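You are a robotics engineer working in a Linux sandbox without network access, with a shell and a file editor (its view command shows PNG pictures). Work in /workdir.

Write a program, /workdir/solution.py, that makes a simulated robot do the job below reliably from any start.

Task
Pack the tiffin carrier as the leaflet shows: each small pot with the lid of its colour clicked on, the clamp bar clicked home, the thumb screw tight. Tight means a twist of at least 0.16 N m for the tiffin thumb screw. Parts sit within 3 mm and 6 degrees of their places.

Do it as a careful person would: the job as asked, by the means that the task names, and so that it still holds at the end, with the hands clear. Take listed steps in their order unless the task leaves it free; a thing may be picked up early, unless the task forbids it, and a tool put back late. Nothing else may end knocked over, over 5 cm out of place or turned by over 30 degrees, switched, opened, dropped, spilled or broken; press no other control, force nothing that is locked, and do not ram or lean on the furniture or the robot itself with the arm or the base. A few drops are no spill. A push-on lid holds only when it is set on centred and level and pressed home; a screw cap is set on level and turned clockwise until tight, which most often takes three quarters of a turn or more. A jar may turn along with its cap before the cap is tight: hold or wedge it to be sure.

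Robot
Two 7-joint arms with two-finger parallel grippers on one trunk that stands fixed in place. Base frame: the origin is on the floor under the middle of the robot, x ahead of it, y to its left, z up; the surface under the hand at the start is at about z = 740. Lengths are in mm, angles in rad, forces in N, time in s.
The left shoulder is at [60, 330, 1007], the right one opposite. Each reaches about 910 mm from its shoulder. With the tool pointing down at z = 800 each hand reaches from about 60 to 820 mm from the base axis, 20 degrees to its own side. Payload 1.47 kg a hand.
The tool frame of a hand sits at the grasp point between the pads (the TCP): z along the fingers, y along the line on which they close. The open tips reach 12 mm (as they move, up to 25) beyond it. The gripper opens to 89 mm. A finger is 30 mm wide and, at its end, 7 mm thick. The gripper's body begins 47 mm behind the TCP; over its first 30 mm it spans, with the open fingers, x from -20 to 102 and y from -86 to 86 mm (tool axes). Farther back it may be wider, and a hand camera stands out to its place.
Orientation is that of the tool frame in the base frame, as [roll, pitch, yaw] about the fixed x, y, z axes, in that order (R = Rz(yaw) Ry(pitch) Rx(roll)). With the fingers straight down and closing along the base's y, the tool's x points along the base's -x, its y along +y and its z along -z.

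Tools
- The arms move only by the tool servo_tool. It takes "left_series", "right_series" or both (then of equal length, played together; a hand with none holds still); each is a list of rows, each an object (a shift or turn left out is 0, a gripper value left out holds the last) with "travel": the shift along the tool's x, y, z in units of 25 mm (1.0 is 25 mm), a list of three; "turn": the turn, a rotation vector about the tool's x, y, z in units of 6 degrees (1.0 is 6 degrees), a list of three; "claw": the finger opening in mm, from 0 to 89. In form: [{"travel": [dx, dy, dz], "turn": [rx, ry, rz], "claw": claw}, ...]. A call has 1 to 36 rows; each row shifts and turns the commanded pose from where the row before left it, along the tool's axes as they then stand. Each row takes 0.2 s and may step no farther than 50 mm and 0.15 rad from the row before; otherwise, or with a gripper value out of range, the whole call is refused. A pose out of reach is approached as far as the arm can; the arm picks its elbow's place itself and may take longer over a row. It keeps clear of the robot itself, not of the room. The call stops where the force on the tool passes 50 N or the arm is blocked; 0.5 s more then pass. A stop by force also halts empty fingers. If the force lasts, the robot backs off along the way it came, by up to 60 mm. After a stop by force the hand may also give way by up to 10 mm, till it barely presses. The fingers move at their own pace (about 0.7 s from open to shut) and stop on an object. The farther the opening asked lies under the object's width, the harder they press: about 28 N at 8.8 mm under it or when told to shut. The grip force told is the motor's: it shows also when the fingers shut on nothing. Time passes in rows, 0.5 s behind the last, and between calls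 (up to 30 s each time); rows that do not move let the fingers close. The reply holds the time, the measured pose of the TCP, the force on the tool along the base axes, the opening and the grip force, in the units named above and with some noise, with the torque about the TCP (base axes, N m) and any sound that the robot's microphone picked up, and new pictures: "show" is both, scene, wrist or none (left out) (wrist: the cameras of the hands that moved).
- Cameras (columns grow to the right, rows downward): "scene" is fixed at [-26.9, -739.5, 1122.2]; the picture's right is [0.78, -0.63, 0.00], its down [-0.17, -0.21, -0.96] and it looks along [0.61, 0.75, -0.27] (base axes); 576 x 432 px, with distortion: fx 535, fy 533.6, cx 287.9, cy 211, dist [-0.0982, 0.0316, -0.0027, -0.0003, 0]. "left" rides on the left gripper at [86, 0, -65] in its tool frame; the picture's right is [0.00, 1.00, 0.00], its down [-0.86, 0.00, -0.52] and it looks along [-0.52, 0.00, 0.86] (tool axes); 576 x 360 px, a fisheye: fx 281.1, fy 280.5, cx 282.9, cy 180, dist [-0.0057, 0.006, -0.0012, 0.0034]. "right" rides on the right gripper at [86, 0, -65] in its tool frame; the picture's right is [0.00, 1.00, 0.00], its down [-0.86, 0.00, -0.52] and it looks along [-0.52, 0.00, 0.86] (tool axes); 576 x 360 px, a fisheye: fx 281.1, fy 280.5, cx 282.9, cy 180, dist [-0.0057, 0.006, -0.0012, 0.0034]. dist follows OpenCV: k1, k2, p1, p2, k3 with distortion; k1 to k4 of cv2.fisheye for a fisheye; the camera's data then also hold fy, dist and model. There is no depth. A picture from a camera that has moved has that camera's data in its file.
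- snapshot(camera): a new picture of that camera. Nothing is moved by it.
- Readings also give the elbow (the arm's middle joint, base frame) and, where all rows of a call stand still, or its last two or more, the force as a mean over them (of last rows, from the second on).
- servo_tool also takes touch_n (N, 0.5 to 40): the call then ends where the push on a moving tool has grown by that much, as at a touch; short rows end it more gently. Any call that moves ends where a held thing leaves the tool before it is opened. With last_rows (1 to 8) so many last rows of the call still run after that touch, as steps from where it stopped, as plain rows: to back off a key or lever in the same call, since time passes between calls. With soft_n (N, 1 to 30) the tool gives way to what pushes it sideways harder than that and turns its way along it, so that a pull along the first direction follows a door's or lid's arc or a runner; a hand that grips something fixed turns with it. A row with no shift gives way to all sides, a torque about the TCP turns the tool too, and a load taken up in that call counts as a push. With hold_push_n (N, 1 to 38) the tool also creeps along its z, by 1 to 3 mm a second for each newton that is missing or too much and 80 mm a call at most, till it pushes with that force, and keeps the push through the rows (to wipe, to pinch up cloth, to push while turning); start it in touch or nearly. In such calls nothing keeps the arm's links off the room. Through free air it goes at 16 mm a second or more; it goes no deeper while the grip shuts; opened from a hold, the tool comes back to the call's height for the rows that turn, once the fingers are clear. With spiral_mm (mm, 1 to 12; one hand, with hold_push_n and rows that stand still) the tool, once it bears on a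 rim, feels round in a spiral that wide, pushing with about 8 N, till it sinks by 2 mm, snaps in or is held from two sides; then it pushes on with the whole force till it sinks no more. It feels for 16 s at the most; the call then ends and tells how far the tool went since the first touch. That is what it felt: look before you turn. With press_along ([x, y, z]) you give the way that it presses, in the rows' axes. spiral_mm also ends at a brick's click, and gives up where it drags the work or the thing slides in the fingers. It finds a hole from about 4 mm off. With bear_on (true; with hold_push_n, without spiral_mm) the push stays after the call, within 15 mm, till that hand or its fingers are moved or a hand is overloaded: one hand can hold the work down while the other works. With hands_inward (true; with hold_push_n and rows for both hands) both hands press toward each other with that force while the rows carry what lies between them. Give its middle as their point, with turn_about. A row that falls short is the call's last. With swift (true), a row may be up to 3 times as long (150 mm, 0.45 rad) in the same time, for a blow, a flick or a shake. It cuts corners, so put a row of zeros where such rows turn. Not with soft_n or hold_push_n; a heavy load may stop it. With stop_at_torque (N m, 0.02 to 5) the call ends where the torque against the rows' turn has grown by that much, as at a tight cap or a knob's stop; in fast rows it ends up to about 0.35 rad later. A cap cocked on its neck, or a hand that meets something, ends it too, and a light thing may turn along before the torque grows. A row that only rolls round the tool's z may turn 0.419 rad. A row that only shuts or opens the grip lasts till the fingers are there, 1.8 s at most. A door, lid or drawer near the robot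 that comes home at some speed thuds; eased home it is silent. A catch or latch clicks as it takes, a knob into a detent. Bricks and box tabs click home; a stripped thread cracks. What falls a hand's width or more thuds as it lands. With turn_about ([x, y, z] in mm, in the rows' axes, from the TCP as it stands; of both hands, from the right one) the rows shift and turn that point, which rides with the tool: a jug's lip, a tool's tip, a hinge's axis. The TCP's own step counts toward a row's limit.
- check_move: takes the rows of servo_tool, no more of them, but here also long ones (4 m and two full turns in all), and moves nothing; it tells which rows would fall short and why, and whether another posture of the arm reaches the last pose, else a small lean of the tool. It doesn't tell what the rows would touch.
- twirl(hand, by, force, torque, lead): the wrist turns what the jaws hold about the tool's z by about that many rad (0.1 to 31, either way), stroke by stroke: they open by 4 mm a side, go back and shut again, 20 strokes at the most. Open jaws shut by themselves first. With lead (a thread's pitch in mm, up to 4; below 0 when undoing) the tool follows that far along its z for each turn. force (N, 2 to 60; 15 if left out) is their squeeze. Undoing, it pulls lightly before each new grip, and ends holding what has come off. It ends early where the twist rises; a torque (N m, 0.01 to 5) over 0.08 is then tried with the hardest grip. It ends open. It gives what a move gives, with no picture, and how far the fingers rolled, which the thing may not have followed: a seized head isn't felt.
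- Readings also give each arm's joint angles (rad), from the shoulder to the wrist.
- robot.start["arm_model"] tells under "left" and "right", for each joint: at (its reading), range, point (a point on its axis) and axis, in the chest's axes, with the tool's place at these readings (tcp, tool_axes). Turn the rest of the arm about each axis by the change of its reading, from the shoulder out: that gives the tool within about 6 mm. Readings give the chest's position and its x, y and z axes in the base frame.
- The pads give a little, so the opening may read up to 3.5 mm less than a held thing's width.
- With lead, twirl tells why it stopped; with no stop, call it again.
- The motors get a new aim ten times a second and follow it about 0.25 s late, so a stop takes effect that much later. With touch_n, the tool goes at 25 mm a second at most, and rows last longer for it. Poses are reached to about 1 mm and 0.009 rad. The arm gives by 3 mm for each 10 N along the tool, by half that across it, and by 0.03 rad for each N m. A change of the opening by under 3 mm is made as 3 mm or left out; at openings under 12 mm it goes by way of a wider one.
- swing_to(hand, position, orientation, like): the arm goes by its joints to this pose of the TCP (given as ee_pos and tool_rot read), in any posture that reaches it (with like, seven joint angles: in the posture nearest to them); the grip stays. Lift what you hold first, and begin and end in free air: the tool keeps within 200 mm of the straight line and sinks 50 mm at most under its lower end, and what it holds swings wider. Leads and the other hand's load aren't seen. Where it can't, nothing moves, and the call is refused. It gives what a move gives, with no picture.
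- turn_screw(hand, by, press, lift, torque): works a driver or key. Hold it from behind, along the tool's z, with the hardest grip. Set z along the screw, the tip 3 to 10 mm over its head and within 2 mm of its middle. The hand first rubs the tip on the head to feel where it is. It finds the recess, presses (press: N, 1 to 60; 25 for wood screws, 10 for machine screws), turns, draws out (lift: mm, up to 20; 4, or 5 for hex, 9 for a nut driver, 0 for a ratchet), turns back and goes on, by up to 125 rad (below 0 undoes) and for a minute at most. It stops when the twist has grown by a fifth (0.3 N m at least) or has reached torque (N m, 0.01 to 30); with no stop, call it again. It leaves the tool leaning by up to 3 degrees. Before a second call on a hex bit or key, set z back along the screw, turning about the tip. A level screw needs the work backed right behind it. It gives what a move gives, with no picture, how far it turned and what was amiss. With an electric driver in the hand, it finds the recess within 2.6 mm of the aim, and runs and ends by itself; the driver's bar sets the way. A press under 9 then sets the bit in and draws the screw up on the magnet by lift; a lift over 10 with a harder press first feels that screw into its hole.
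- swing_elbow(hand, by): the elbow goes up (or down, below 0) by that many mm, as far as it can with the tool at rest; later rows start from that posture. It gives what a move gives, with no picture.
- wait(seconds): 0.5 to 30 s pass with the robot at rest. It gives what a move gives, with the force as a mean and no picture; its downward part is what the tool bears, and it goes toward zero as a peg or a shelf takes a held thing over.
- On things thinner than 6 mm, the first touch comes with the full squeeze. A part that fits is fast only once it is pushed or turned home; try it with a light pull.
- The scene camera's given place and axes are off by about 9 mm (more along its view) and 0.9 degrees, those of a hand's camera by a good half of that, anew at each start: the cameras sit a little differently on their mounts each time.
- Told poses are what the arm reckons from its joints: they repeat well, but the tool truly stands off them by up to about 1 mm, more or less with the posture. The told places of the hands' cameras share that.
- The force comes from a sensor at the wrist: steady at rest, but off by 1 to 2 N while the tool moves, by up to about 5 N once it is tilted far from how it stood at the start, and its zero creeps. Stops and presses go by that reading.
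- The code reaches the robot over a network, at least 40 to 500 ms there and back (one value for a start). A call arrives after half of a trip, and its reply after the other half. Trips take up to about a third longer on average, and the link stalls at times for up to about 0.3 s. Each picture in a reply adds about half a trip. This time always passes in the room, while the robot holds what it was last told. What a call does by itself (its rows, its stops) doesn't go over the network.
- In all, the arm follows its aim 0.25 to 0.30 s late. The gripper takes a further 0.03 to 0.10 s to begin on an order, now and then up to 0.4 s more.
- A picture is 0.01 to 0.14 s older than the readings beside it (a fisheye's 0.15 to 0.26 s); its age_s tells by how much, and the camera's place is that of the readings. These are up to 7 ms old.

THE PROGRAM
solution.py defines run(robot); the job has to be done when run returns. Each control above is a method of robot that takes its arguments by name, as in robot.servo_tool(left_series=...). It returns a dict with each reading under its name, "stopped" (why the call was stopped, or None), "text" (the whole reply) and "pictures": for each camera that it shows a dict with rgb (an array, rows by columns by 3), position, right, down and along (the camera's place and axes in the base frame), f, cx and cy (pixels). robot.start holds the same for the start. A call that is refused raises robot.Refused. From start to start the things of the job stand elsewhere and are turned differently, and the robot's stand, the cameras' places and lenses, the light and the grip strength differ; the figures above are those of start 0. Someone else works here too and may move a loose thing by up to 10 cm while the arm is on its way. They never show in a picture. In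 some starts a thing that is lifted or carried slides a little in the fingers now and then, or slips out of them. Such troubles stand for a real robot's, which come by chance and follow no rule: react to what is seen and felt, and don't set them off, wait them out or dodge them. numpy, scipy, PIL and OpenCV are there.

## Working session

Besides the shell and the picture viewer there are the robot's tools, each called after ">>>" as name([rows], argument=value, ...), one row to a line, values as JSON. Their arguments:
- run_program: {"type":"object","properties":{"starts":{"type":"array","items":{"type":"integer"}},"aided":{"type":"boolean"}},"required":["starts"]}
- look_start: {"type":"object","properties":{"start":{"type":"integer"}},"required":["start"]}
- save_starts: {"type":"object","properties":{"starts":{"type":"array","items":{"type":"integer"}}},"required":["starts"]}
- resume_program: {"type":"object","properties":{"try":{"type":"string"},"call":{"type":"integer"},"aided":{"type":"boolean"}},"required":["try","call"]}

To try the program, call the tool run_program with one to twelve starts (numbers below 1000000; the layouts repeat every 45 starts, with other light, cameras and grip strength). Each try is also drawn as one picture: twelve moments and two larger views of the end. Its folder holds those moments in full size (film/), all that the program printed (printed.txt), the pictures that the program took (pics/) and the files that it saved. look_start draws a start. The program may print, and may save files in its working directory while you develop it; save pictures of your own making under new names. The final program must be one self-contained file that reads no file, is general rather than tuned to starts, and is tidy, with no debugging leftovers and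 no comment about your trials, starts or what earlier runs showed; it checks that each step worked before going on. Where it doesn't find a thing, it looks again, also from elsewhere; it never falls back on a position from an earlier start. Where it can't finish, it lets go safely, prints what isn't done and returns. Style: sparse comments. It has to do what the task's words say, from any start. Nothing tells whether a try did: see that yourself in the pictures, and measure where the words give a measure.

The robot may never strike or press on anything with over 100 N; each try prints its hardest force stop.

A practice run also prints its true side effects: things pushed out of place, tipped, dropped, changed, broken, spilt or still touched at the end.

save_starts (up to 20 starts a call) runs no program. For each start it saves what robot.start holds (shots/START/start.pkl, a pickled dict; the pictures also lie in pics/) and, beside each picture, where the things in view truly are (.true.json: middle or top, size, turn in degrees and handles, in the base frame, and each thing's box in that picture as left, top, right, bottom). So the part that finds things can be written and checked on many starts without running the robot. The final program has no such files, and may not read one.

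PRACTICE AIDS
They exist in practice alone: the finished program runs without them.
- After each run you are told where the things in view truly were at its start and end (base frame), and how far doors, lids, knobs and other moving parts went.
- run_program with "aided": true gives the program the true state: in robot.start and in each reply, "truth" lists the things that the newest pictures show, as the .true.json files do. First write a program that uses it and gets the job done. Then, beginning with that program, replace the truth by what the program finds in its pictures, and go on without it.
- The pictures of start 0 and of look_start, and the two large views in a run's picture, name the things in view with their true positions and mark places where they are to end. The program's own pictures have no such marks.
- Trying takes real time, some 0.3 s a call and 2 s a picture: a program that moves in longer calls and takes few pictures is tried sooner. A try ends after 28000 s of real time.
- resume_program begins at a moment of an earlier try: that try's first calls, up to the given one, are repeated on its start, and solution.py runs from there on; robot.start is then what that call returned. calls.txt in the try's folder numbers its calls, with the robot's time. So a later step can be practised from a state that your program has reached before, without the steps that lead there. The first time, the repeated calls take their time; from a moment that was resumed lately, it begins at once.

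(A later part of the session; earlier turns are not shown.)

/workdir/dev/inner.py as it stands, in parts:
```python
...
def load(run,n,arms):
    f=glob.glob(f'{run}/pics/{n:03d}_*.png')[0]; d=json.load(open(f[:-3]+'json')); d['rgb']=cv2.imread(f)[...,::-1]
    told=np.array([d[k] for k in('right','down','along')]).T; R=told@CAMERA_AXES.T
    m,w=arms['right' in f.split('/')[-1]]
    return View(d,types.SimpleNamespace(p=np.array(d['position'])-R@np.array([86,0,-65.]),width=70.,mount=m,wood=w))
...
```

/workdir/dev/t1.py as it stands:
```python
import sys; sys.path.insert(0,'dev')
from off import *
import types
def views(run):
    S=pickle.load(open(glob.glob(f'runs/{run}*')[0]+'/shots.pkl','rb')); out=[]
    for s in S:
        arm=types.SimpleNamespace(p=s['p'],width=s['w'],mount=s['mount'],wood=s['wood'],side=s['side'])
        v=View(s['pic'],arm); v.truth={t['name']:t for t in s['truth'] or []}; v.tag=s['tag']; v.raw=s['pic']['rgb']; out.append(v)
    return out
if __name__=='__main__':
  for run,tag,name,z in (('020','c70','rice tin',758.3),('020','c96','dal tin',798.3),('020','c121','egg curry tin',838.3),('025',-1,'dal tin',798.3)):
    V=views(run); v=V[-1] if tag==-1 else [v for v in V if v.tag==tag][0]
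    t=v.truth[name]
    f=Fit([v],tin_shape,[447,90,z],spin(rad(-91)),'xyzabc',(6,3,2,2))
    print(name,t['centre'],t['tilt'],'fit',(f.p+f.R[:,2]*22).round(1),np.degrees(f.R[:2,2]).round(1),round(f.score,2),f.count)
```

>>> run_program(starts=[221,202,208,211,225,228,236,259,240,243])

```text
start 221: the program ran to its end; ended at 1234 s after 503 calls; force stops 0; side effects: none; picture: runs/070_start221/film.png
truly, at the start (base frame, mm): rice tin middle [510.0, 140.0, 774.0], turned 175.0 degrees; dal tin middle [485.0, 340.0, 774.0], turned -90.0 degrees; egg curry tin middle [319.0, 369.0, 774.0], turned -19.0 degrees; divided tin middle [309.0, 174.0, 774.0], turned 138.0 degrees; chutney pot middle [205.0, -53.0, 757.0], turned -94.0 degrees; laddoo middle [322.0, -88.0, 768.0], turned 23.0 degrees; pickle pot middle [325.0, -214.0, 764.0], turned 20.0 degrees; laddoo middle [406.0, -432.0, 768.0], turned -153.0 degrees; tiffin lid middle [563.0, -185.0, 765.0], turned 60.0 degrees; chutney pot lid middle [320.0, 16.0, 758.0], turned -110.0 degrees; pickle pot lid middle [316.0, -370.0, 758.0], turned 56.0 degrees; tiffin clamp bar middle [485.0, -355.0, 770.0], turned -90.0 degrees; tiffin thumb screw middle [384.0, -309.0, 767.0], turned 117.0 degrees; tiffin frame middle [450.0, -10.0, 856.0], turned -90.0 degrees; tiffin parts board middle [400.0, -10.0, 757.0], turned -90.0 degrees
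truly, at the end (base frame, mm): rice tin middle [447.0, -11.0, 780.0], turned 90.0 degrees; dal tin middle [447.0, -11.0, 820.0], turned 90.0 degrees; egg curry tin middle [447.0, -11.0, 860.0], turned -89.0 degrees; divided tin middle [448.0, -11.0, 900.0], turned 91.0 degrees; chutney pot middle [480.0, -10.0, 895.0], turned -131.0 degrees; laddoo middle [447.0, -43.0, 899.0], turned 136.0 degrees; pickle pot middle [414.0, -12.0, 895.0], turned 2.0 degrees; laddoo middle [447.0, 24.0, 899.0], turned -50.0 degrees; tiffin lid middle [448.0, -11.0, 931.0], turned 10.0 degrees; pickle pot lid middle [414.0, -12.0, 904.0], turned 100.0 degrees; tiffin clamp bar middle [448.0, -9.0, 957.0], turned 91.0 degrees; tiffin thumb screw middle [448.0, -9.0, 964.0], turned -77.0 degrees

start 202: the program ran to its end; ended at 1003 s after 445 calls; force stops 0; side effects: none; picture: runs/070_start202/film.png
truly, at the start (base frame, mm): rice tin middle [573.0, 381.0, 774.0], turned -179.0 degrees; dal tin middle [610.0, 586.0, 774.0], turned 75.0 degrees; egg curry tin middle [447.0, 525.0, 774.0], turned -5.0 degrees; divided tin middle [420.0, 365.0, 774.0], turned -90.0 degrees; chutney pot middle [460.0, -54.0, 764.0], turned 166.0 degrees; laddoo middle [364.0, -14.0, 768.0], turned -2.0 degrees; pickle pot middle [371.0, 140.0, 764.0], turned -178.0 degrees; laddoo middle [345.0, -138.0, 768.0], turned -162.0 degrees; tiffin lid middle [585.0, 10.0, 765.0], turned -90.0 degrees; chutney pot lid middle [393.0, 216.0, 758.0], turned 136.0 degrees; pickle pot lid middle [354.0, -226.0, 758.0], turned 76.0 degrees; tiffin clamp bar middle [585.0, -155.0, 770.0], turned -90.0 degrees; tiffin thumb screw middle [409.0, 54.0, 767.0], turned -170.0 degrees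; tiffin frame middle [550.0, 190.0, 856.0], turned -90.0 degrees; tiffin parts board middle [500.0, 190.0, 757.0], turned -90.0 degrees
truly, at the end (base frame, mm): rice tin middle [548.0, 190.0, 780.0], turned -92.0 degrees; dal tin middle [548.0, 191.0, 820.0], turned 88.0 degrees; egg curry tin middle [547.0, 191.0, 860.0], turned 88.0 degrees; divided tin middle [547.0, 190.0, 900.0], turned -92.0 degrees; tiffin lid middle [548.0, 190.0, 932.0], turned -60.0 degrees; tiffin clamp bar middle [548.0, 189.0, 957.0], turned 88.0 degrees; tiffin thumb screw middle [548.0, 189.0, 964.0], turned 107.0 degrees; tiffin frame middle [548.0, 189.0, 856.0], turned -92.0 degrees; tiffin parts board middle [500.0, 190.0, 757.0], turned -90.0 degrees

start 208: the program ran to its end; ended at 1369 s after 635 calls; force stops 0; side effects: none; picture: runs/070_start208/film.png
truly, at the start (base frame, mm): rice tin middle [535.0, 215.0, 774.0], turned -90.0 degrees; dal tin middle [554.0, 402.0, 774.0], turned -55.0 degrees; egg curry tin middle [334.0, 394.0, 774.0], turned -77.0 degrees; divided tin middle [370.0, 215.0, 774.0], turned -90.0 degrees; chutney pot middle [253.0, -245.0, 757.0], turned 81.0 degrees; laddoo middle [385.0, -120.0, 768.0], turned 50.0 degrees; pickle pot middle [454.0, -387.0, 764.0], turned -94.0 degrees; laddoo middle [349.0, -33.0, 768.0], turned -54.0 degrees; tiffin lid middle [627.0, -292.0, 763.0], turned -97.0 degrees; chutney pot lid middle [292.0, 49.0, 758.0], turned 111.0 degrees; pickle pot lid middle [303.0, -131.0, 758.0], turned -12.0 degrees; tiffin clamp bar middle [535.0, -305.0, 770.0], turned -90.0 degrees; tiffin thumb screw middle [463.0, -208.0, 767.0], turned 13.0 degrees; tiffin frame middle [500.0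, 40.0, 856.0], turned -90.0 degrees; tiffin parts board middle [450.0, 40.0, 757.0], turned -90.0 degrees
truly, at the end (base frame, mm): rice tin middle [498.0, 38.0, 780.0], turned 88.0 degrees; dal tin middle [497.0, 38.0, 820.0], turned -92.0 degrees; egg curry tin middle [497.0, 39.0, 860.0], turned 87.0 degrees; divided tin middle [497.0, 39.0, 900.0], turned -92.0 degrees; chutney pot middle [530.0, 37.0, 895.0], turned 100.0 degrees; laddoo middle [496.0, 6.0, 899.0], turned 107.0 degrees; pickle pot middle [464.0, 40.0, 895.0], turned -86.0 degrees; laddoo middle [499.0, 72.0, 899.0], turned 43.0 degrees; tiffin lid middle [497.0, 39.0, 931.0], turned -179.0 degrees; chutney pot lid middle [530.0, 37.0, 904.0], turned 66.0 degrees; pickle pot lid middle [464.0, 40.0, 904.0], turned -13.0 degrees; tiffin clamp bar middle [498.0, 39.0, 957.0], turned -92.0 degrees; tiffin thumb screw middle [498.0, 39.0, 964.0], turned -143.0 degrees
Trouble: the chutney pot could not be gripped
Trouble: the chutney pot could not be gripped

start 211: the program ran to its end; ended at 1973 s after 819 calls; force stops 0; side effects: none; picture: runs/070_start211/film.png
truly, at the start (base frame, mm): rice tin middle [558.0, 154.0, 774.0], turned 171.0 degrees; dal tin middle [595.0, 374.0, 774.0], turned -148.0 degrees; egg curry tin middle [337.0, 402.0, 774.0], turned -104.0 degrees; divided tin middle [370.0, 165.0, 774.0], turned -90.0 degrees; chutney pot middle [299.0, -392.0, 764.0], turned -64.0 degrees; laddoo middle [415.0, -160.0, 768.0], turned 13.0 degrees; pickle pot middle [384.0, -263.0, 764.0], turned 136.0 degrees; laddoo middle [289.0, -274.0, 768.0], turned 100.0 degrees; tiffin lid middle [627.0, -258.0, 763.0], turned -82.0 degrees; chutney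 pot lid middle [294.0, -138.0, 758.0], turned -26.0 degrees; pickle pot lid middle [486.0, -123.0, 758.0], turned 159.0 degrees; tiffin clamp bar middle [535.0, -355.0, 770.0], turned -90.0 degrees; tiffin thumb screw middle [364.0, -169.0, 767.0], turned -13.0 degrees; tiffin frame middle [500.0, -10.0, 856.0], turned -90.0 degrees; tiffin parts board middle [450.0, -10.0, 757.0], turned -90.0 degrees
truly, at the end (base frame, mm): rice tin middle [498.0, -10.0, 780.0], turned 88.0 degrees; dal tin middle [498.0, -10.0, 820.0], turned -92.0 degrees; egg curry tin middle [499.0, -10.0, 860.0], turned -92.0 degrees; divided tin middle [499.0, -10.0, 900.0], turned -92.0 degrees; chutney pot middle [531.0, -11.0, 895.0], turned 31.0 degrees; laddoo middle [497.0, -41.0, 899.0], turned 81.0 degrees; pickle pot middle [465.0, -8.0, 895.0], turned 122.0 degrees; laddoo middle [500.0, 25.0, 899.0], turned 178.0 degrees; tiffin lid middle [499.0, -10.0, 931.0], turned -2.0 degrees; chutney pot lid middle [531.0, -11.0, 904.0], turned -57.0 degrees; pickle pot lid middle [465.0, -8.0, 904.0], turned 136.0 degrees; tiffin clamp bar middle [499.0, -10.0, 957.0], turned 88.0 degrees; tiffin thumb screw middle [499.0, -10.0, 964.0], turned -71.0 degrees
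Trouble: the chutney pot is not seen in the carrier
Trouble: the chutney pot does not sit in its place
Trouble: the chutney pot is not seen in the carrier
Trouble: the chutney pot is not seen in the hand
Trouble: stopped in row 4 (right hand): the held thing left the tool; the commanded pose is now the measured one

start 225: the program ran to its end; ended at 1205 s after 541 calls; force stops 0; side effects: none; picture: runs/070_start225/film.png
truly, at the start (base frame, mm): rice tin middle [585.0, 215.0, 774.0], turned -90.0 degrees; dal tin middle [635.0, 386.0, 774.0], turned -151.0 degrees; egg curry tin middle [411.0, 418.0, 774.0], turned -32.0 degrees; divided tin middle [406.0, 214.0, 774.0], turned -112.0 degrees; chutney pot middle [410.0, -219.0, 764.0], turned 156.0 degrees; laddoo middle [440.0, 34.0, 768.0], turned 16.0 degrees; pickle pot middle [347.0, -35.0, 764.0], turned 147.0 degrees; laddoo middle [424.0, -25.0, 768.0], turned -116.0 degrees; tiffin lid middle [635.0, -123.0, 765.0], turned 107.0 degrees; chutney pot lid middle [421.0, -290.0, 758.0], turned 146.0 degrees; pickle pot lid middle [518.0, -376.0, 758.0], turned -26.0 degrees; tiffin clamp bar middle [585.0, -305.0, 770.0], turned -90.0 degrees; tiffin thumb screw middle [479.0, -269.0, 767.0], turned 113.0 degrees; tiffin frame middle [550.0, 40.0, 856.0], turned -90.0 degrees; tiffin parts board middle [500.0, 40.0, 757.0], turned -90.0 degrees
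truly, at the end (base frame, mm): rice tin middle [547.0, 37.0, 780.0], turned 90.0 degrees; dal tin middle [547.0, 38.0, 820.0], turned 90.0 degrees; egg curry tin middle [547.0, 38.0, 860.0], turned -89.0 degrees; divided tin middle [547.0, 39.0, 900.0], turned -90.0 degrees; chutney pot middle [581.0, 38.0, 895.0], turned 144.0 degrees; pickle pot middle [513.0, 38.0, 895.0], turned 118.0 degrees; tiffin lid middle [548.0, 39.0, 932.0], turned 98.0 degrees; chutney pot lid middle [581.0, 38.0, 904.0], turned 164.0 degrees; pickle pot lid middle [513.0, 38.0, 904.0], turned -25.0 degrees; tiffin clamp bar middle [547.0, 40.0, 957.0], turned -89.0 degrees; tiffin thumb screw middle [547.0, 40.0, 964.0], turned -87.0 degrees
Trouble: the dal tin does not go into its place

start 228: the program ran to its end; ended at 1285 s after 544 calls; force stops 0; side effects: none; picture: runs/070_start228/film.png
truly, at the start (base frame, mm): rice tin middle [557.0, 250.0, 774.0], turned 79.0 degrees; dal tin middle [500.0, 449.0, 774.0], turned -70.0 degrees; egg curry tin middle [320.0, 440.0, 774.0], turned -90.0 degrees; divided tin middle [296.0, 277.0, 774.0], turned -13.0 degrees; chutney pot middle [405.0, -317.0, 764.0], turned 18.0 degrees; laddoo middle [239.0, -39.0, 768.0], turned 81.0 degrees; pickle pot middle [257.0, -160.0, 764.0], turned -76.0 degrees; laddoo middle [290.0, -407.0, 758.0], turned 101.0 degrees; tiffin lid middle [474.0, -59.0, 765.0], turned 83.0 degrees; chutney pot lid middle [267.0, -285.0, 758.0], turned -168.0 degrees; pickle pot lid middle [400.0, -200.0, 758.0], turned 121.0 degrees; tiffin clamp bar middle [485.0, -255.0, 770.0], turned -90.0 degrees; tiffin thumb screw middle [320.0, -403.0, 754.0], turned 48.0 degrees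; tiffin frame middle [450.0, 90.0, 856.0], turned -90.0 degrees; tiffin parts board middle [400.0, 90.0, 757.0], turned -90.0 degrees
truly, at the end (base frame, mm): rice tin middle [449.0, 88.0, 780.0], turned 88.0 degrees; dal tin middle [448.0, 88.0, 820.0], turned -92.0 degrees; egg curry tin middle [448.0, 88.0, 860.0], turned -93.0 degrees; divided tin middle [448.0, 89.0, 900.0], turned -92.0 degrees; chutney pot middle [480.0, 88.0, 895.0], turned 17.0 degrees; laddoo middle [447.0, 57.0, 899.0], turned 118.0 degrees; pickle pot middle [415.0, 91.0, 895.0], turned -88.0 degrees; laddoo middle [448.0, 121.0, 900.0], turned 167.0 degrees; tiffin lid middle [448.0, 89.0, 931.0], turned 36.0 degrees; chutney pot lid middle [480.0, 88.0, 904.0], turned -179.0 degrees; pickle pot lid middle [415.0, 91.0, 904.0], turned 100.0 degrees; tiffin clamp bar middle [449.0, 89.0, 957.0], turned -92.0 degrees; tiffin thumb screw middle [449.0, 89.0, 964.0], turned -139.0 degrees
Trouble: stopped in row 4 (right hand): the held thing left the tool; the commanded pose is now the measured one

start 236: the program ran to its end; ended at 1081 s after 463 calls; force stops 0; side effects: none; picture: runs/070_start236/film.png
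truly, at the start (base frame, mm): rice tin middle [485.0, 265.0, 774.0], turned -90.0 degrees; dal tin middle [512.0, 416.0, 774.0], turned -176.0 degrees; egg curry tin middle [320.0, 440.0, 774.0], turned -90.0 degrees; divided tin middle [294.0, 262.0, 774.0], turned 93.0 degrees; chutney pot middle [342.0, 29.0, 764.0], turned -108.0 degrees; laddoo middle [356.0, 129.0, 768.0], turned 166.0 degrees; pickle pot middle [291.0, -33.0, 764.0], turned 136.0 degrees; laddoo middle [253.0, 106.0, 768.0], turned -82.0 degrees; tiffin lid middle [544.0, -89.0, 765.0], turned -142.0 degrees; chutney pot lid middle [260.0, -147.0, 758.0], turned -91.0 degrees; pickle pot lid middle [268.0, -298.0, 758.0], turned -8.0 degrees; tiffin clamp bar middle [485.0, -255.0, 770.0], turned -90.0 degrees; tiffin thumb screw middle [419.0, -182.0, 767.0], turned 90.0 degrees; tiffin frame middle [450.0, 90.0, 856.0], turned -90.0 degrees; tiffin parts board middle [400.0, 90.0, 757.0], turned -90.0 degrees; tiffin leaflet middle [764.0, 55.0, 873.0], turned -84.0 degrees
truly, at the end (base frame, mm): rice tin middle [448.0, 89.0, 780.0], turned 89.0 degrees; dal tin middle [448.0, 89.0, 820.0], turned 90.0 degrees; egg curry tin middle [448.0, 89.0, 860.0], turned -91.0 degrees; divided tin middle [448.0, 89.0, 900.0], turned -90.0 degrees; pickle pot middle [414.0, 89.0, 895.0], turned 135.0 degrees; laddoo middle [448.0, 57.0, 899.0], turned -51.0 degrees; tiffin lid middle [448.0, 90.0, 932.0], turned -172.0 degrees; chutney pot lid middle [482.0, 90.0, 904.0], turned -132.0 degrees; pickle pot lid middle [414.0, 89.0, 904.0], turned -8.0 degrees; tiffin clamp bar middle [449.0, 90.0, 957.0], turned -91.0 degrees; tiffin thumb screw middle [449.0, 90.0, 964.0], turned -72.0 degrees

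start 259: the program ran to its end; ended at 1146 s after 538 calls; force stops 0; side effects: none; picture: runs/070_start259/film.png
truly, at the start (base frame, mm): rice tin middle [527.0, 260.0, 774.0], turned -73.0 degrees; dal tin middle [515.0, 449.0, 774.0], turned 24.0 degrees; egg curry tin middle [326.0, 470.0, 774.0], turned -71.0 degrees; divided tin middle [273.0, 296.0, 774.0], turned 90.0 degrees; chutney pot middle [356.0, -367.0, 757.0], turned -1.0 degrees; laddoo middle [419.0, -226.0, 768.0], turned -88.0 degrees; pickle pot middle [411.0, -332.0, 764.0], turned -159.0 degrees; laddoo middle [277.0, -258.0, 768.0], turned -70.0 degrees; tiffin lid middle [579.0, -160.0, 763.0], turned -7.0 degrees; chutney pot lid middle [435.0, -38.0, 758.0], turned 35.0 degrees; pickle pot lid middle [434.0, -139.0, 758.0], turned -74.0 degrees; tiffin clamp bar middle [485.0, -255.0, 770.0], turned -90.0 degrees; tiffin thumb screw middle [368.0, -268.0, 767.0], turned 52.0 degrees; tiffin frame middle [450.0, 90.0, 856.0], turned -90.0 degrees; tiffin parts board middle [400.0, 90.0, 757.0], turned -90.0 degrees; tiffin leaflet middle [781.0, -8.0, 873.0], turned -85.0 degrees
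truly, at the end (base frame, mm): rice tin middle [448.0, 89.0, 780.0], turned -90.0 degrees; dal tin middle [448.0, 89.0, 820.0], turned 89.0 degrees; egg curry tin middle [447.0, 89.0, 860.0], turned -90.0 degrees; divided tin middle [447.0, 88.0, 900.0], turned -90.0 degrees; chutney pot middle [480.0, 88.0, 895.0], turned 89.0 degrees; laddoo middle [447.0, 122.0, 899.0], turned -9.0 degrees; pickle pot middle [415.0, 88.0, 895.0], turned -159.0 degrees; laddoo middle [448.0, 56.0, 899.0], turned 11.0 degrees; tiffin lid middle [448.0, 88.0, 931.0], turned -157.0 degrees; chutney pot lid middle [480.0, 88.0, 904.0], turned -85.0 degrees; pickle pot lid middle [415.0, 88.0, 904.0], turned -94.0 degrees; tiffin clamp bar middle [449.0, 90.0, 957.0], turned -90.0 degrees; tiffin thumb screw middle [449.0, 90.0, 964.0], turned -71.0 degrees

start 240: the program ran to its end; ended at 1092 s after 483 calls; force stops 0; side effects: none; picture: runs/070_start240/film.png
truly, at the start (base frame, mm): rice tin middle [535.0, 165.0, 774.0], turned -90.0 degrees; dal tin middle [568.0, 319.0, 774.0], turned 8.0 degrees; egg curry tin middle [349.0, 383.0, 774.0], turned -71.0 degrees; divided tin middle [350.0, 155.0, 774.0], turned 82.0 degrees; chutney pot middle [413.0, -122.0, 764.0], turned -93.0 degrees; laddoo middle [301.0, -62.0, 768.0], turned 34.0 degrees; pickle pot middle [462.0, -395.0, 764.0], turned -173.0 degrees; laddoo middle [375.0, -296.0, 768.0], turned -89.0 degrees; tiffin lid middle [535.0, -190.0, 765.0], turned -90.0 degrees; chutney pot lid middle [319.0, -310.0, 758.0], turned -26.0 degrees; pickle pot lid middle [368.0, -55.0, 758.0], turned -79.0 degrees; tiffin clamp bar middle [535.0, -355.0, 770.0], turned -90.0 degrees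; tiffin thumb screw middle [364.0, -468.0, 759.0], turned -95.0 degrees; tiffin frame middle [500.0, -10.0, 856.0], turned -90.0 degrees; tiffin parts board middle [450.0, -10.0, 757.0], turned -90.0 degrees; tiffin leaflet middle [834.0, -21.0, 873.0], turned -102.0 degrees
truly, at the end (base frame, mm): rice tin middle [498.0, -10.0, 780.0], turned -92.0 degrees; dal tin middle [498.0, -10.0, 820.0], turned 87.0 degrees; egg curry tin middle [497.0, -10.0, 860.0], turned -91.0 degrees; divided tin middle [498.0, -9.0, 900.0], turned 88.0 degrees; chutney pot middle [531.0, -10.0, 895.0], turned -95.0 degrees; laddoo middle [498.0, 24.0, 899.0], turned 81.0 degrees; pickle pot middle [463.0, -8.0, 895.0], turned -174.0 degrees; laddoo middle [496.0, -43.0, 899.0], turned -1.0 degrees; tiffin lid middle [498.0, -9.0, 932.0], turned -103.0 degrees; chutney pot lid middle [531.0, -10.0, 904.0], turned -27.0 degrees; tiffin clamp bar middle [498.0, -9.0, 957.0], turned 88.0 degrees; tiffin thumb screw middle [498.0, -9.0, 964.0], turned 0.0 degrees

start 243: the program ran to its end; ended at 1233 s after 551 calls; force stops 0; side effects: none; picture: runs/070_start243/film.png
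truly, at the start (base frame, mm): rice tin middle [535.0, 215.0, 774.0], turned -90.0 degrees; dal tin middle [599.0, 404.0, 774.0], turned -25.0 degrees; egg curry tin middle [391.0, 422.0, 774.0], turned 92.0 degrees; divided tin middle [340.0, 109.0, 774.0], turned 7.0 degrees; chutney pot middle [308.0, -327.0, 764.0], turned 64.0 degrees; laddoo middle [297.0, -386.0, 768.0], turned -141.0 degrees; pickle pot middle [437.0, -146.0, 764.0], turned -17.0 degrees; laddoo middle [302.0, -217.0, 768.0], turned -6.0 degrees; tiffin lid middle [535.0, -140.0, 765.0], turned -90.0 degrees; chutney pot lid middle [296.0, -143.0, 758.0], turned 57.0 degrees; pickle pot lid middle [445.0, -342.0, 758.0], turned -133.0 degrees; tiffin clamp bar middle [535.0, -305.0, 770.0], turned -90.0 degrees; tiffin thumb screw middle [485.0, -284.0, 767.0], turned -149.0 degrees; tiffin frame middle [500.0, 40.0, 856.0], turned -90.0 degrees; tiffin parts board middle [450.0, 40.0, 757.0], turned -90.0 degrees; tiffin leaflet middle [750.0, -90.0, 873.0], turned -93.0 degrees
truly, at the end (base frame, mm): rice tin middle [496.0, 39.0, 780.0], turned 90.0 degrees; dal tin middle [495.0, 39.0, 820.0], turned -90.0 degrees; egg curry tin middle [496.0, 40.0, 860.0], turned 90.0 degrees; divided tin middle [496.0, 40.0, 900.0], turned 90.0 degrees; chutney pot middle [530.0, 40.0, 895.0], turned -156.0 degrees; laddoo middle [497.0, 6.0, 899.0], turned -41.0 degrees; pickle pot middle [462.0, 40.0, 895.0], turned -27.0 degrees; laddoo middle [494.0, 74.0, 899.0], turned 66.0 degrees; tiffin lid middle [496.0, 40.0, 931.0], turned -108.0 degrees; chutney pot lid middle [530.0, 40.0, 904.0], turned 25.0 degrees; pickle pot lid middle [462.0, 40.0, 904.0], turned -134.0 degrees; tiffin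 clamp bar middle [497.0, 39.0, 957.0], turned -90.0 degrees; tiffin thumb screw middle [497.0, 39.0, 964.0], turned -89.0 degrees
Trouble: the chutney pot does not go into its place
```

```bash
cd /workdir; cat dev/last_in.py; timeout 560 python3 dev/last_in.py 070
```

```text
"""last_in.py RUNPREFIX...: the last view into the open carrier of each try, measured with the told camera place"""
import sys,json; sys.path.insert(0,'dev')
from inner import *
import re
tiles=[]
for run in sorted(r for a in sys.argv[1:] for r in glob.glob('runs/'+a+'*')):
    arms=[(np.zeros(7)+1e-9,WOOD)]*2; best=None
    fs=sorted(glob.glob(run+'/pics/*_[lr]*.png'))
    for f in fs[::-1][10:45]:
        d=json.load(open(f[:-3]+'json')); n=int(f.split('/')[-1][:3])
        if not 1055<d['position'][2]<1063 or abs(d['right'][1])<0.999: continue
        v=load(run,n,arms); out=measure(v,v.p+[40,0,0])
        if out.count('|')==4: best=(n,out,f); break
    print(run[5:],best and best[:2])
    if best:
        im=cv2.imread(best[2])[50:290,168:408]; im=np.clip((im/255.)**0.75*255,0,255).astype(np.uint8); im=cv2.resize(im,None,fx=1.25,fy=1.25,interpolation=cv2.INTER_CUBIC)
        cv2.putText(im,run[9:]+' %d'%best[0],(4,16),0,0.55,(0,255,255),2); tiles.append(im)
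while len(tiles)%4: tiles.append(tiles[0]*0)
cv2.imwrite('dev/a.png',np.vstack([np.hstack(tiles[i:i+4]) for i in range(0,len(tiles),4)]))
070_start202 (352, 'tin [549.1 190.4] 1.00 yaw -1.8 | red 0.5,-0.3 (0.6) | green -0.8,-0.5 (1.0) | L- 0.9,-1.3 (1.6) | L+ -0.0,0.6 (0.6)')
070_start208 (549, 'tin [495.1  43.2] 0.97 yaw -0.8 | red 0.5,0.1 (0.5) | green 0.6,-0.4 (0.8) | L- 0.6,0.4 (0.8) | L+ 0.9,0.3 (1.0)')
070_start211 (694, 'tin [509.3  -8.3] 1.00 yaw -1.0 | red 0.1,0.3 (0.3) | green -1.0,-0.5 (1.1) | L- -0.6,1.4 (1.5) | L+ -0.2,1.3 (1.3)')
070_start221 (429, 'tin [444.4  -9.1] 0.88 yaw 1.0 | red -0.2,-0.3 (0.4) | green -0.8,0.5 (0.9) | L- -1.4,0.2 (1.4) | L+ -0.7,1.4 (1.6)')
070_start225 (469, 'tin [550.6  34.1] 0.95 yaw -0.2 | red -0.0,0.2 (0.3) | green 0.8,-0.8 (1.1) | L- 0.3,-0.4 (0.5) | L+ -0.0,0.5 (0.5)')
070_start228 (390, 'tin [451.7  95.1] 0.94 yaw 1.5 | red 0.3,0.1 (0.3) | green -0.1,-0.5 (0.5) | L- -0.2,0.4 (0.5) | L+ -1.1,-0.8 (1.4)')
070_start236 (394, 'tin [452.6  85.3] 0.97 yaw 0.0 | red -0.8,-0.1 (0.8) | green 0.4,0.8 (0.9) | L- -0.5,0.6 (0.8) | L+ -1.2,1.2 (1.7)')
070_start240 (381, 'tin [494.6  -4.2] 0.99 yaw 1.2 | red -1.6,0.0 (1.6) | green 0.1,-0.5 (0.5) | L- -0.9,-0.3 (1.0) | L+ -0.6,0.6 (0.8)')
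070_start243 (455, 'tin [498.8  38.5] 0.93 yaw -1.8 | red -0.1,0.1 (0.2) | green 1.0,-0.7 (1.2) | L- 1.2,-1.2 (1.7) | L+ -1.7,1.2 (2.1)')
070_start259 (443, 'tin [445.5  91. ] 0.95 yaw -0.5 | red 0.3,-0.7 (0.7) | green -0.4,0.4 (0.5) | L- 0.5,0.5 (0.7) | L+ -0.7,0.9 (1.1)')
```

View /workdir/dev/a.png

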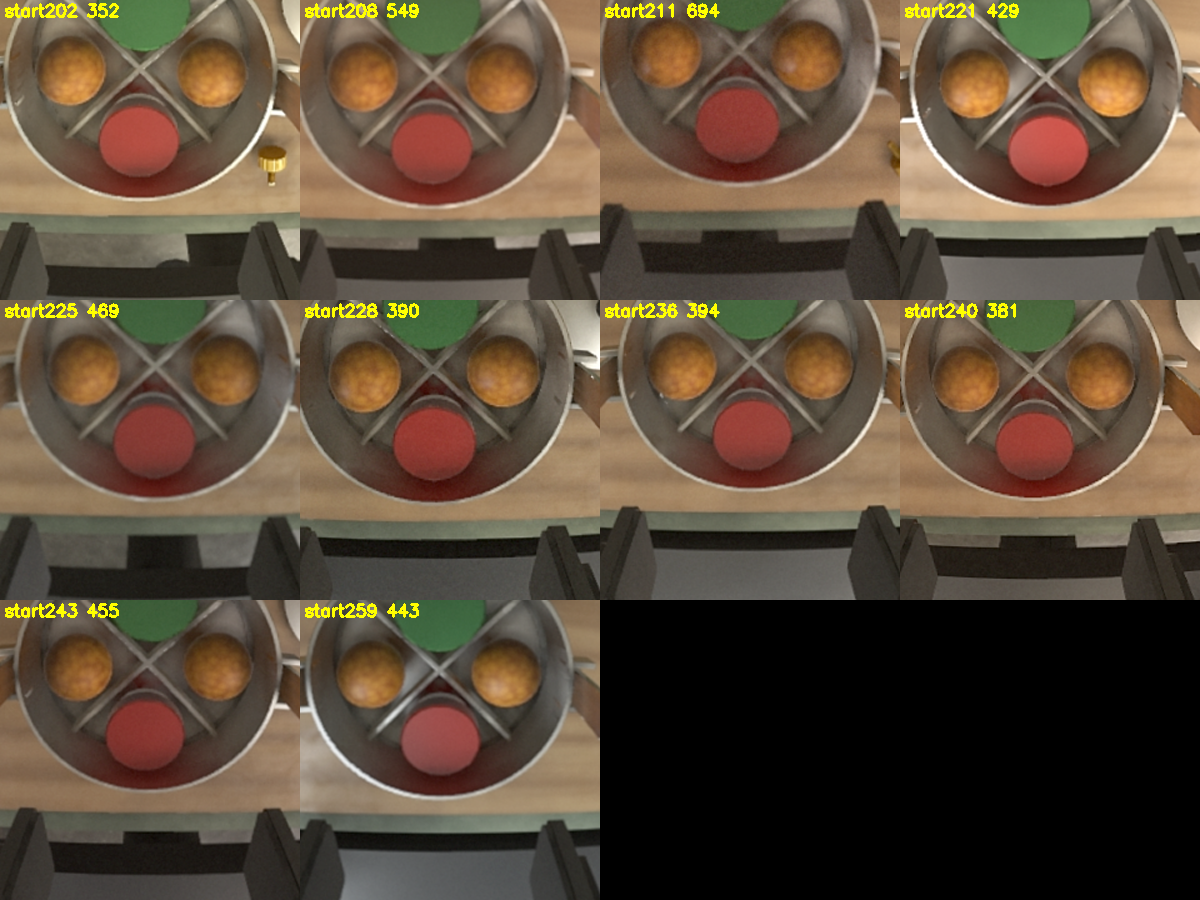

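```bash
cd /workdir && for r in runs/070_*; do echo "== $r"; cat $r/printed.txt | cut -c1-220; done; head -5 runs/070_start211/calls.txt
```

```text
== runs/070_start202
== runs/070_start208
Trouble: the chutney pot could not be gripped
Trouble: the chutney pot could not be gripped
== runs/070_start211
Trouble: the chutney pot is not seen in the carrier
Trouble: the chutney pot does not sit in its place
Trouble: the chutney pot is not seen in the carrier
Trouble: the chutney pot is not seen in the hand
Trouble: stopped in row 4 (right hand): the held thing left the tool; the commanded pose is now the measured one
== runs/070_start221
== runs/070_start225
Trouble: the dal tin does not go into its place
== runs/070_start228
Trouble: stopped in row 4 (right hand): the held thing left the tool; the commanded pose is now the measured one
== runs/070_start236
== runs/070_start240
== runs/070_start243
Trouble: the chutney pot does not go into its place
== runs/070_start259
1 3.4 s swing_to
2 7.0 s swing_to
3 10.3 s servo_tool
4 11.4 s servo_tool
5 15.0 s servo_tool
```

View /workdir/runs/070_start211/film.png

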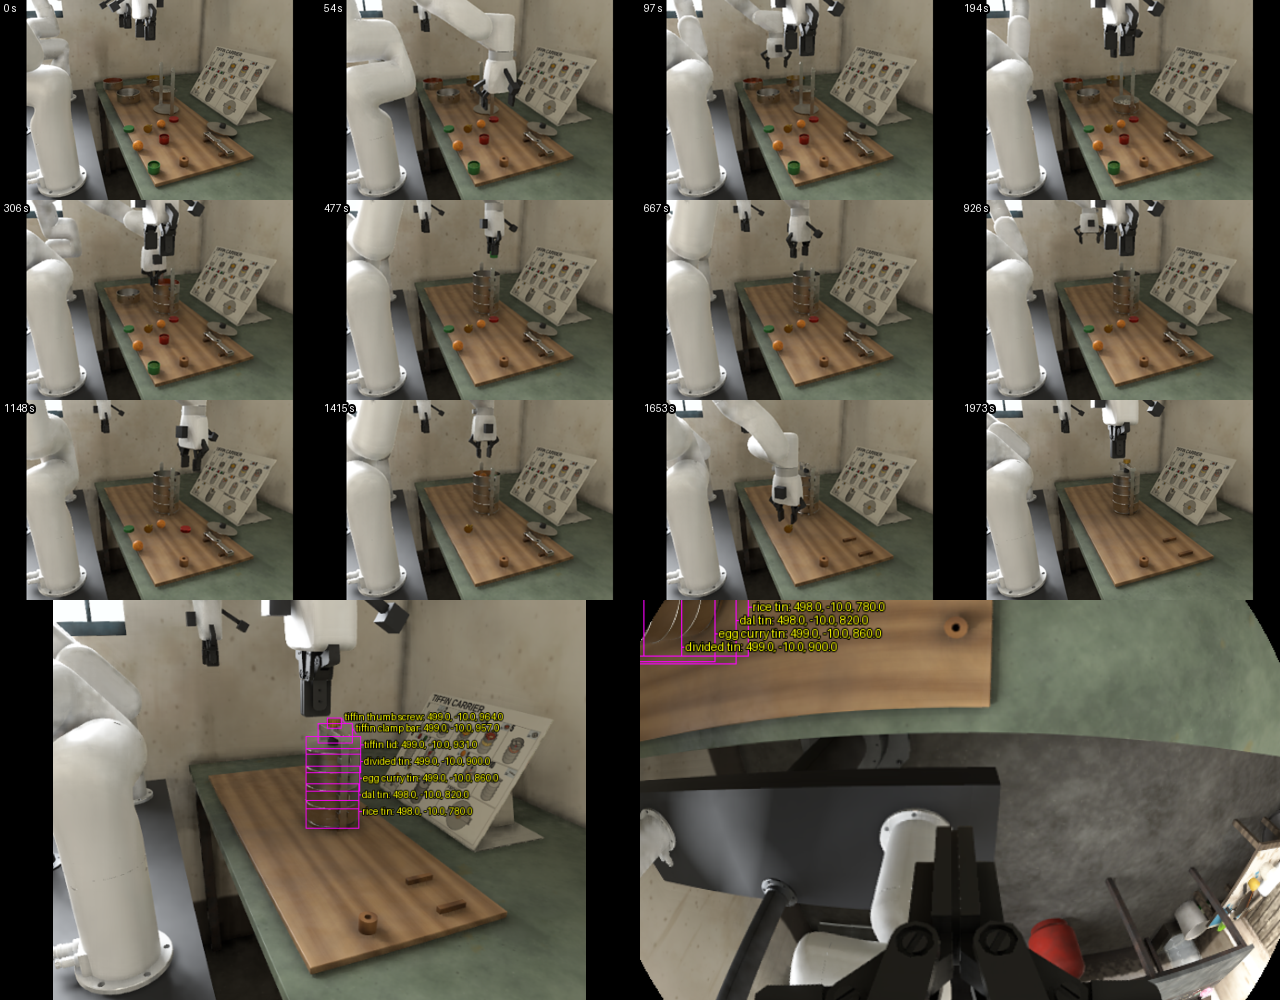

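```bash
cd /workdir && cat dev/inner.py | head -60; cat dev/ps.py; python3 - <<'E'
import glob,json
for f in sorted(glob.glob('runs/070_start211/pics/*_[lr]*.json')):
    d=json.load(open(f)); n=f.split('/')[-1]
    if 140<int(n[:3])<480: print(n[:-5],[round(x) for x in d['position']],[round(x,2) for x in d['right'][:2]],end=' | ')
E
```

```text
"""inner.py RUN MOUNTRUN n,n,..: pots and laddoos relative to the divided tin, from a try's own pictures"""
import sys,json; sys.path.insert(0,'dev')
from t1 import *
def load(run,n,arms):
    f=glob.glob(f'{run}/pics/{n:03d}_*.png')[0]; d=json.load(open(f[:-3]+'json')); d['rgb']=cv2.imread(f)[...,::-1]
    told=np.array([d[k] for k in('right','down','along')]).T; R=told@CAMERA_AXES.T
    m,w=arms['right' in f.split('/')[-1]]
    return View(d,types.SimpleNamespace(p=np.array(d['position'])-R@np.array([86,0,-65.]),width=70.,mount=m,wood=w))
def measure(v,guess):
    pts=ground(at(guess,878.3),100); m=edge_maps([v],pts,[Tin.ring])[0]
    tin=Fit([v],tin_rim,pts[np.unravel_index(m.argmax(),m.shape)],None,'xyz',(12,6,3,2,2))
    light=[v.colour[...,0]]; yaws=rad(np.arange(-12,12.1,.25)); sc=[]
    for y in yaws:
        ways=np.array([heading(y+rad(a)) for a in (45,135,225,315)])
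        sc.append(ridges([v],tin.p+UP*17+ways[:,None]*np.arange(6,45)[:,None],3.5*np.roll(ways,1,0)[:,None]).sum())
    yaw=yaws[np.argmax(sc)]; R=spin(yaw); out='tin %s %.2f yaw %.1f'%(tin.p[:2].round(1),tin.score,np.degrees(yaw))
    for name,shape,d,z in(('red',cap_top,(-33,0),21),('green',cap_top,(33,0),21),('L-',laddoo_shape,(0,-33),5),('L+',laddoo_shape,(0,33),5)):
        p=tin.p+R@[*d,z]; f=surest(Fit([v],shape,p,None,'xy',r) for r in((6,3,2),(16,8,4,2)))
        if f.score>0.4: e=(f.p-p)@R; out+=' | %s %.1f,%.1f (%.1f)'%(name,e[0],e[1],norm(e[:2]))
    return out
if __name__=='__main__':
    run=glob.glob('runs/'+sys.argv[1]+'*')[0]; st=pickle.load(open(glob.glob('runs/'+sys.argv[2]+'*')[0]+'/states.pkl','rb'))[1][2]
    for n in map(int,sys.argv[3].split(',')): print(n,measure(load(run,n,st['arms']),st['things']['frame'][0]))
from t1 import *
run,cols,k=sys.argv[1],int(sys.argv[2]),float(sys.argv[3])
S=pickle.load(open(glob.glob(f'runs/{run}*')[0]+'/shots.pkl','rb'))
ims=[cv2.resize(S[int(n)]['pic']['rgb'],None,fx=k,fy=k,interpolation=cv2.INTER_CUBIC)[::-1,::-1,::-1] for n in sys.argv[4].split(',')]
ims+=[0*ims[0]]*(-len(ims)%cols)
cv2.imwrite('dev/a.png',np.vstack([np.hstack(ims[i:i+cols]) for i in range(0,len(ims),cols)]))
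146_left [445, 80, 1102] [1.0, -0.04] | 155_left [522, -51, 1074] [-0.87, -0.5] | 157_left [546, -11, 1073] [-0.0, -1.0] | 162_left [313, 77, 1076] [-1.0, -0.0] | 164_left [313, 78, 957] [-1.0, -0.0] | 166_left [312, 79, 900] [-1.0, 0.0] | 175_left [440, -96, 1098] [-1.0, 0.02] | 184_left [521, -52, 1075] [-0.87, -0.5] | 186_left [545, -13, 1074] [0.0, -1.0] | 191_right [476, -247, 1073] [0.17, -0.98] | 193_right [476, -246, 948] [0.17, -0.98] | 195_right [476, -246, 892] [0.17, -0.98] | 203_right [560, -12, 1091] [-0.02, -1.0] | 211_right [546, -10, 1058] [0.0, -1.0] | 215_right [380, -408, 1072] [-0.17, -0.99] | 217_right [380, -407, 950] [-0.18, -0.98] | 219_right [379, -407, 892] [-0.18, -0.98] | 230_right [612, -12, 1091] [-0.02, -1.0] | 237_right [614, -12, 1090] [-0.02, -1.0] | 245_right [546, -11, 1058] [0.0, -1.0] | 247_right [530, -47, 1058] [-0.76, -0.64] | 249_right [529, 26, 1058] [0.76, -0.65] | 252_right [497, -430, 1083] [0.0, -1.0] | 254_right [628, -430, 1084] [0.0, -1.0] | 257_right [440, -518, 1084] [-1.0, -0.0] | 259_right [370, -107, 1072] [0.5, -0.87] | 261_right [358, -94, 1092] [0.62, -0.79] | 263_right [371, -185, 1092] [-0.51, -0.86] | 265_right [271, -74, 1093] [0.96, 0.28] | 267_right [497, -430, 1082] [-0.0, -1.0] | 270_right [627, -431, 1083] [-0.0, -1.0] | 272_right [439, -518, 1083] [-1.0, -0.0] | 274_right [497, -261, 1082] [-0.0, -1.0] | 276_right [627, -261, 1082] [-0.0, -1.0] | 278_right [440, -349, 1082] [-1.0, 0.0] | 280_right [496, -91, 1083] [0.0, -1.0] | 283_right [627, -91, 1083] [0.0, -1.0] | 285_right [439, -178, 1083] [-1.0, -0.0] | 289_left [494, 99, 1083] [0.0, -1.0] | 291_left [625, 97, 1085] [-0.0, -1.0] | 293_left [440, 185, 1083] [1.0, 0.0] | 296_left [497, 249, 1084] [-0.0, -1.0] | 298_left [626, 249, 1084] [-0.0, -1.0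] | 300_left [440, 336, 1084] [1.0, -0.0] | 302_left [496, 379, 1084] [0.0, -1.0] | 304_left [625, 379, 1084] [0.0, -1.0] | 306_left [440, 465, 1084] [1.0, -0.0] | 312_right [522, -52, 1071] [-0.86, -0.5] | 314_right [546, -10, 1072] [0.0, -1.0] | 316_right [522, 31, 1072] [0.87, -0.5] | 327_right [611, -12, 1097] [-0.02, -1.0] | 335_right [546, -12, 1058] [-0.01, -1.0] | 337_right [530, -47, 1058] [-0.76, -0.65] | 339_right [529, 26, 1058] [0.77, -0.64] | 352_right [611, -12, 1097] [-0.02, -1.0] | 359_right [546, -11, 1058] [-0.0, -1.0] | 361_right [529, -47, 1058] [-0.77, -0.64] | 363_right [528, 26, 1058] [0.77, -0.64] | 366_right [546, -10, 1058] [0.0, -1.0] | 368_right [529, -48, 1058] [-0.76, -0.65] | 371_right [529, 26, 1058] [0.77, -0.64] | 374_right [498, -430, 1084] [0.0, -1.0] | 376_right [627, -431, 1082] [0.0, -1.0] | 378_right [440, -517, 1082] [-1.0, 0.0] | 380_right [370, -108, 1074] [0.5, -0.87] | 382_right [358, -95, 1094] [0.62, -0.78] | 384_right [372, -184, 1094] [-0.51, -0.86] | 386_right [271, -74, 1094] [0.96, 0.28] | 389_right [497, -430, 1084] [-0.0, -1.0] | 391_right [627, -430, 1083] [0.0, -1.0] | 393_right [440, -518, 1083] [-1.0, 0.0] | 395_right [498, -260, 1083] [-0.0, -1.0] | 397_right [628, -261, 1083] [-0.0, -1.0] | 399_right [440, -349, 1082] [-1.0, -0.0] | 401_right [498, -90, 1081] [-0.0, -1.0] | 403_right [627, -91, 1084] [0.0, -1.0] | 405_right [439, -179, 1084] [-1.0, -0.0] | 410_left [496, 100, 1084] [0.0, -1.0] | 412_left [625, 97, 1083] [-0.0, -1.0] | 414_left [441, 186, 1084] [1.0, -0.01] | 416_left [498, 249, 1084] [-0.0, -1.0] | 418_left [627, 249, 1083] [-0.0, -1.0] | 420_left [440, 335, 1085] [1.0, -0.0] | 422_left [496, 380, 1085] [0.0, -1.0] | 424_left [627, 380, 1084] [0.0, -1.0] | 427_left [440, 466, 1085] [1.0, -0.01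] | 432_right [523, -53, 1071] [-0.87, -0.5] | 434_right [545, -10, 1074] [0.0, -1.0] | 436_right [521, 30, 1074] [0.87, -0.5] | 447_right [611, -12, 1097] [-0.02, -1.0] | 453_right [520, -11, 1123] [-0.02, -1.0] | 458_right [560, -12, 1113] [-0.01, -1.0] | 463_right [560, -12, 1113] [-0.02, -1.0] | 468_right [560, -13, 1112] [-0.02, -1.0] | 479_left [486, 107, 1073] [-0.34, -0.94] | 
```

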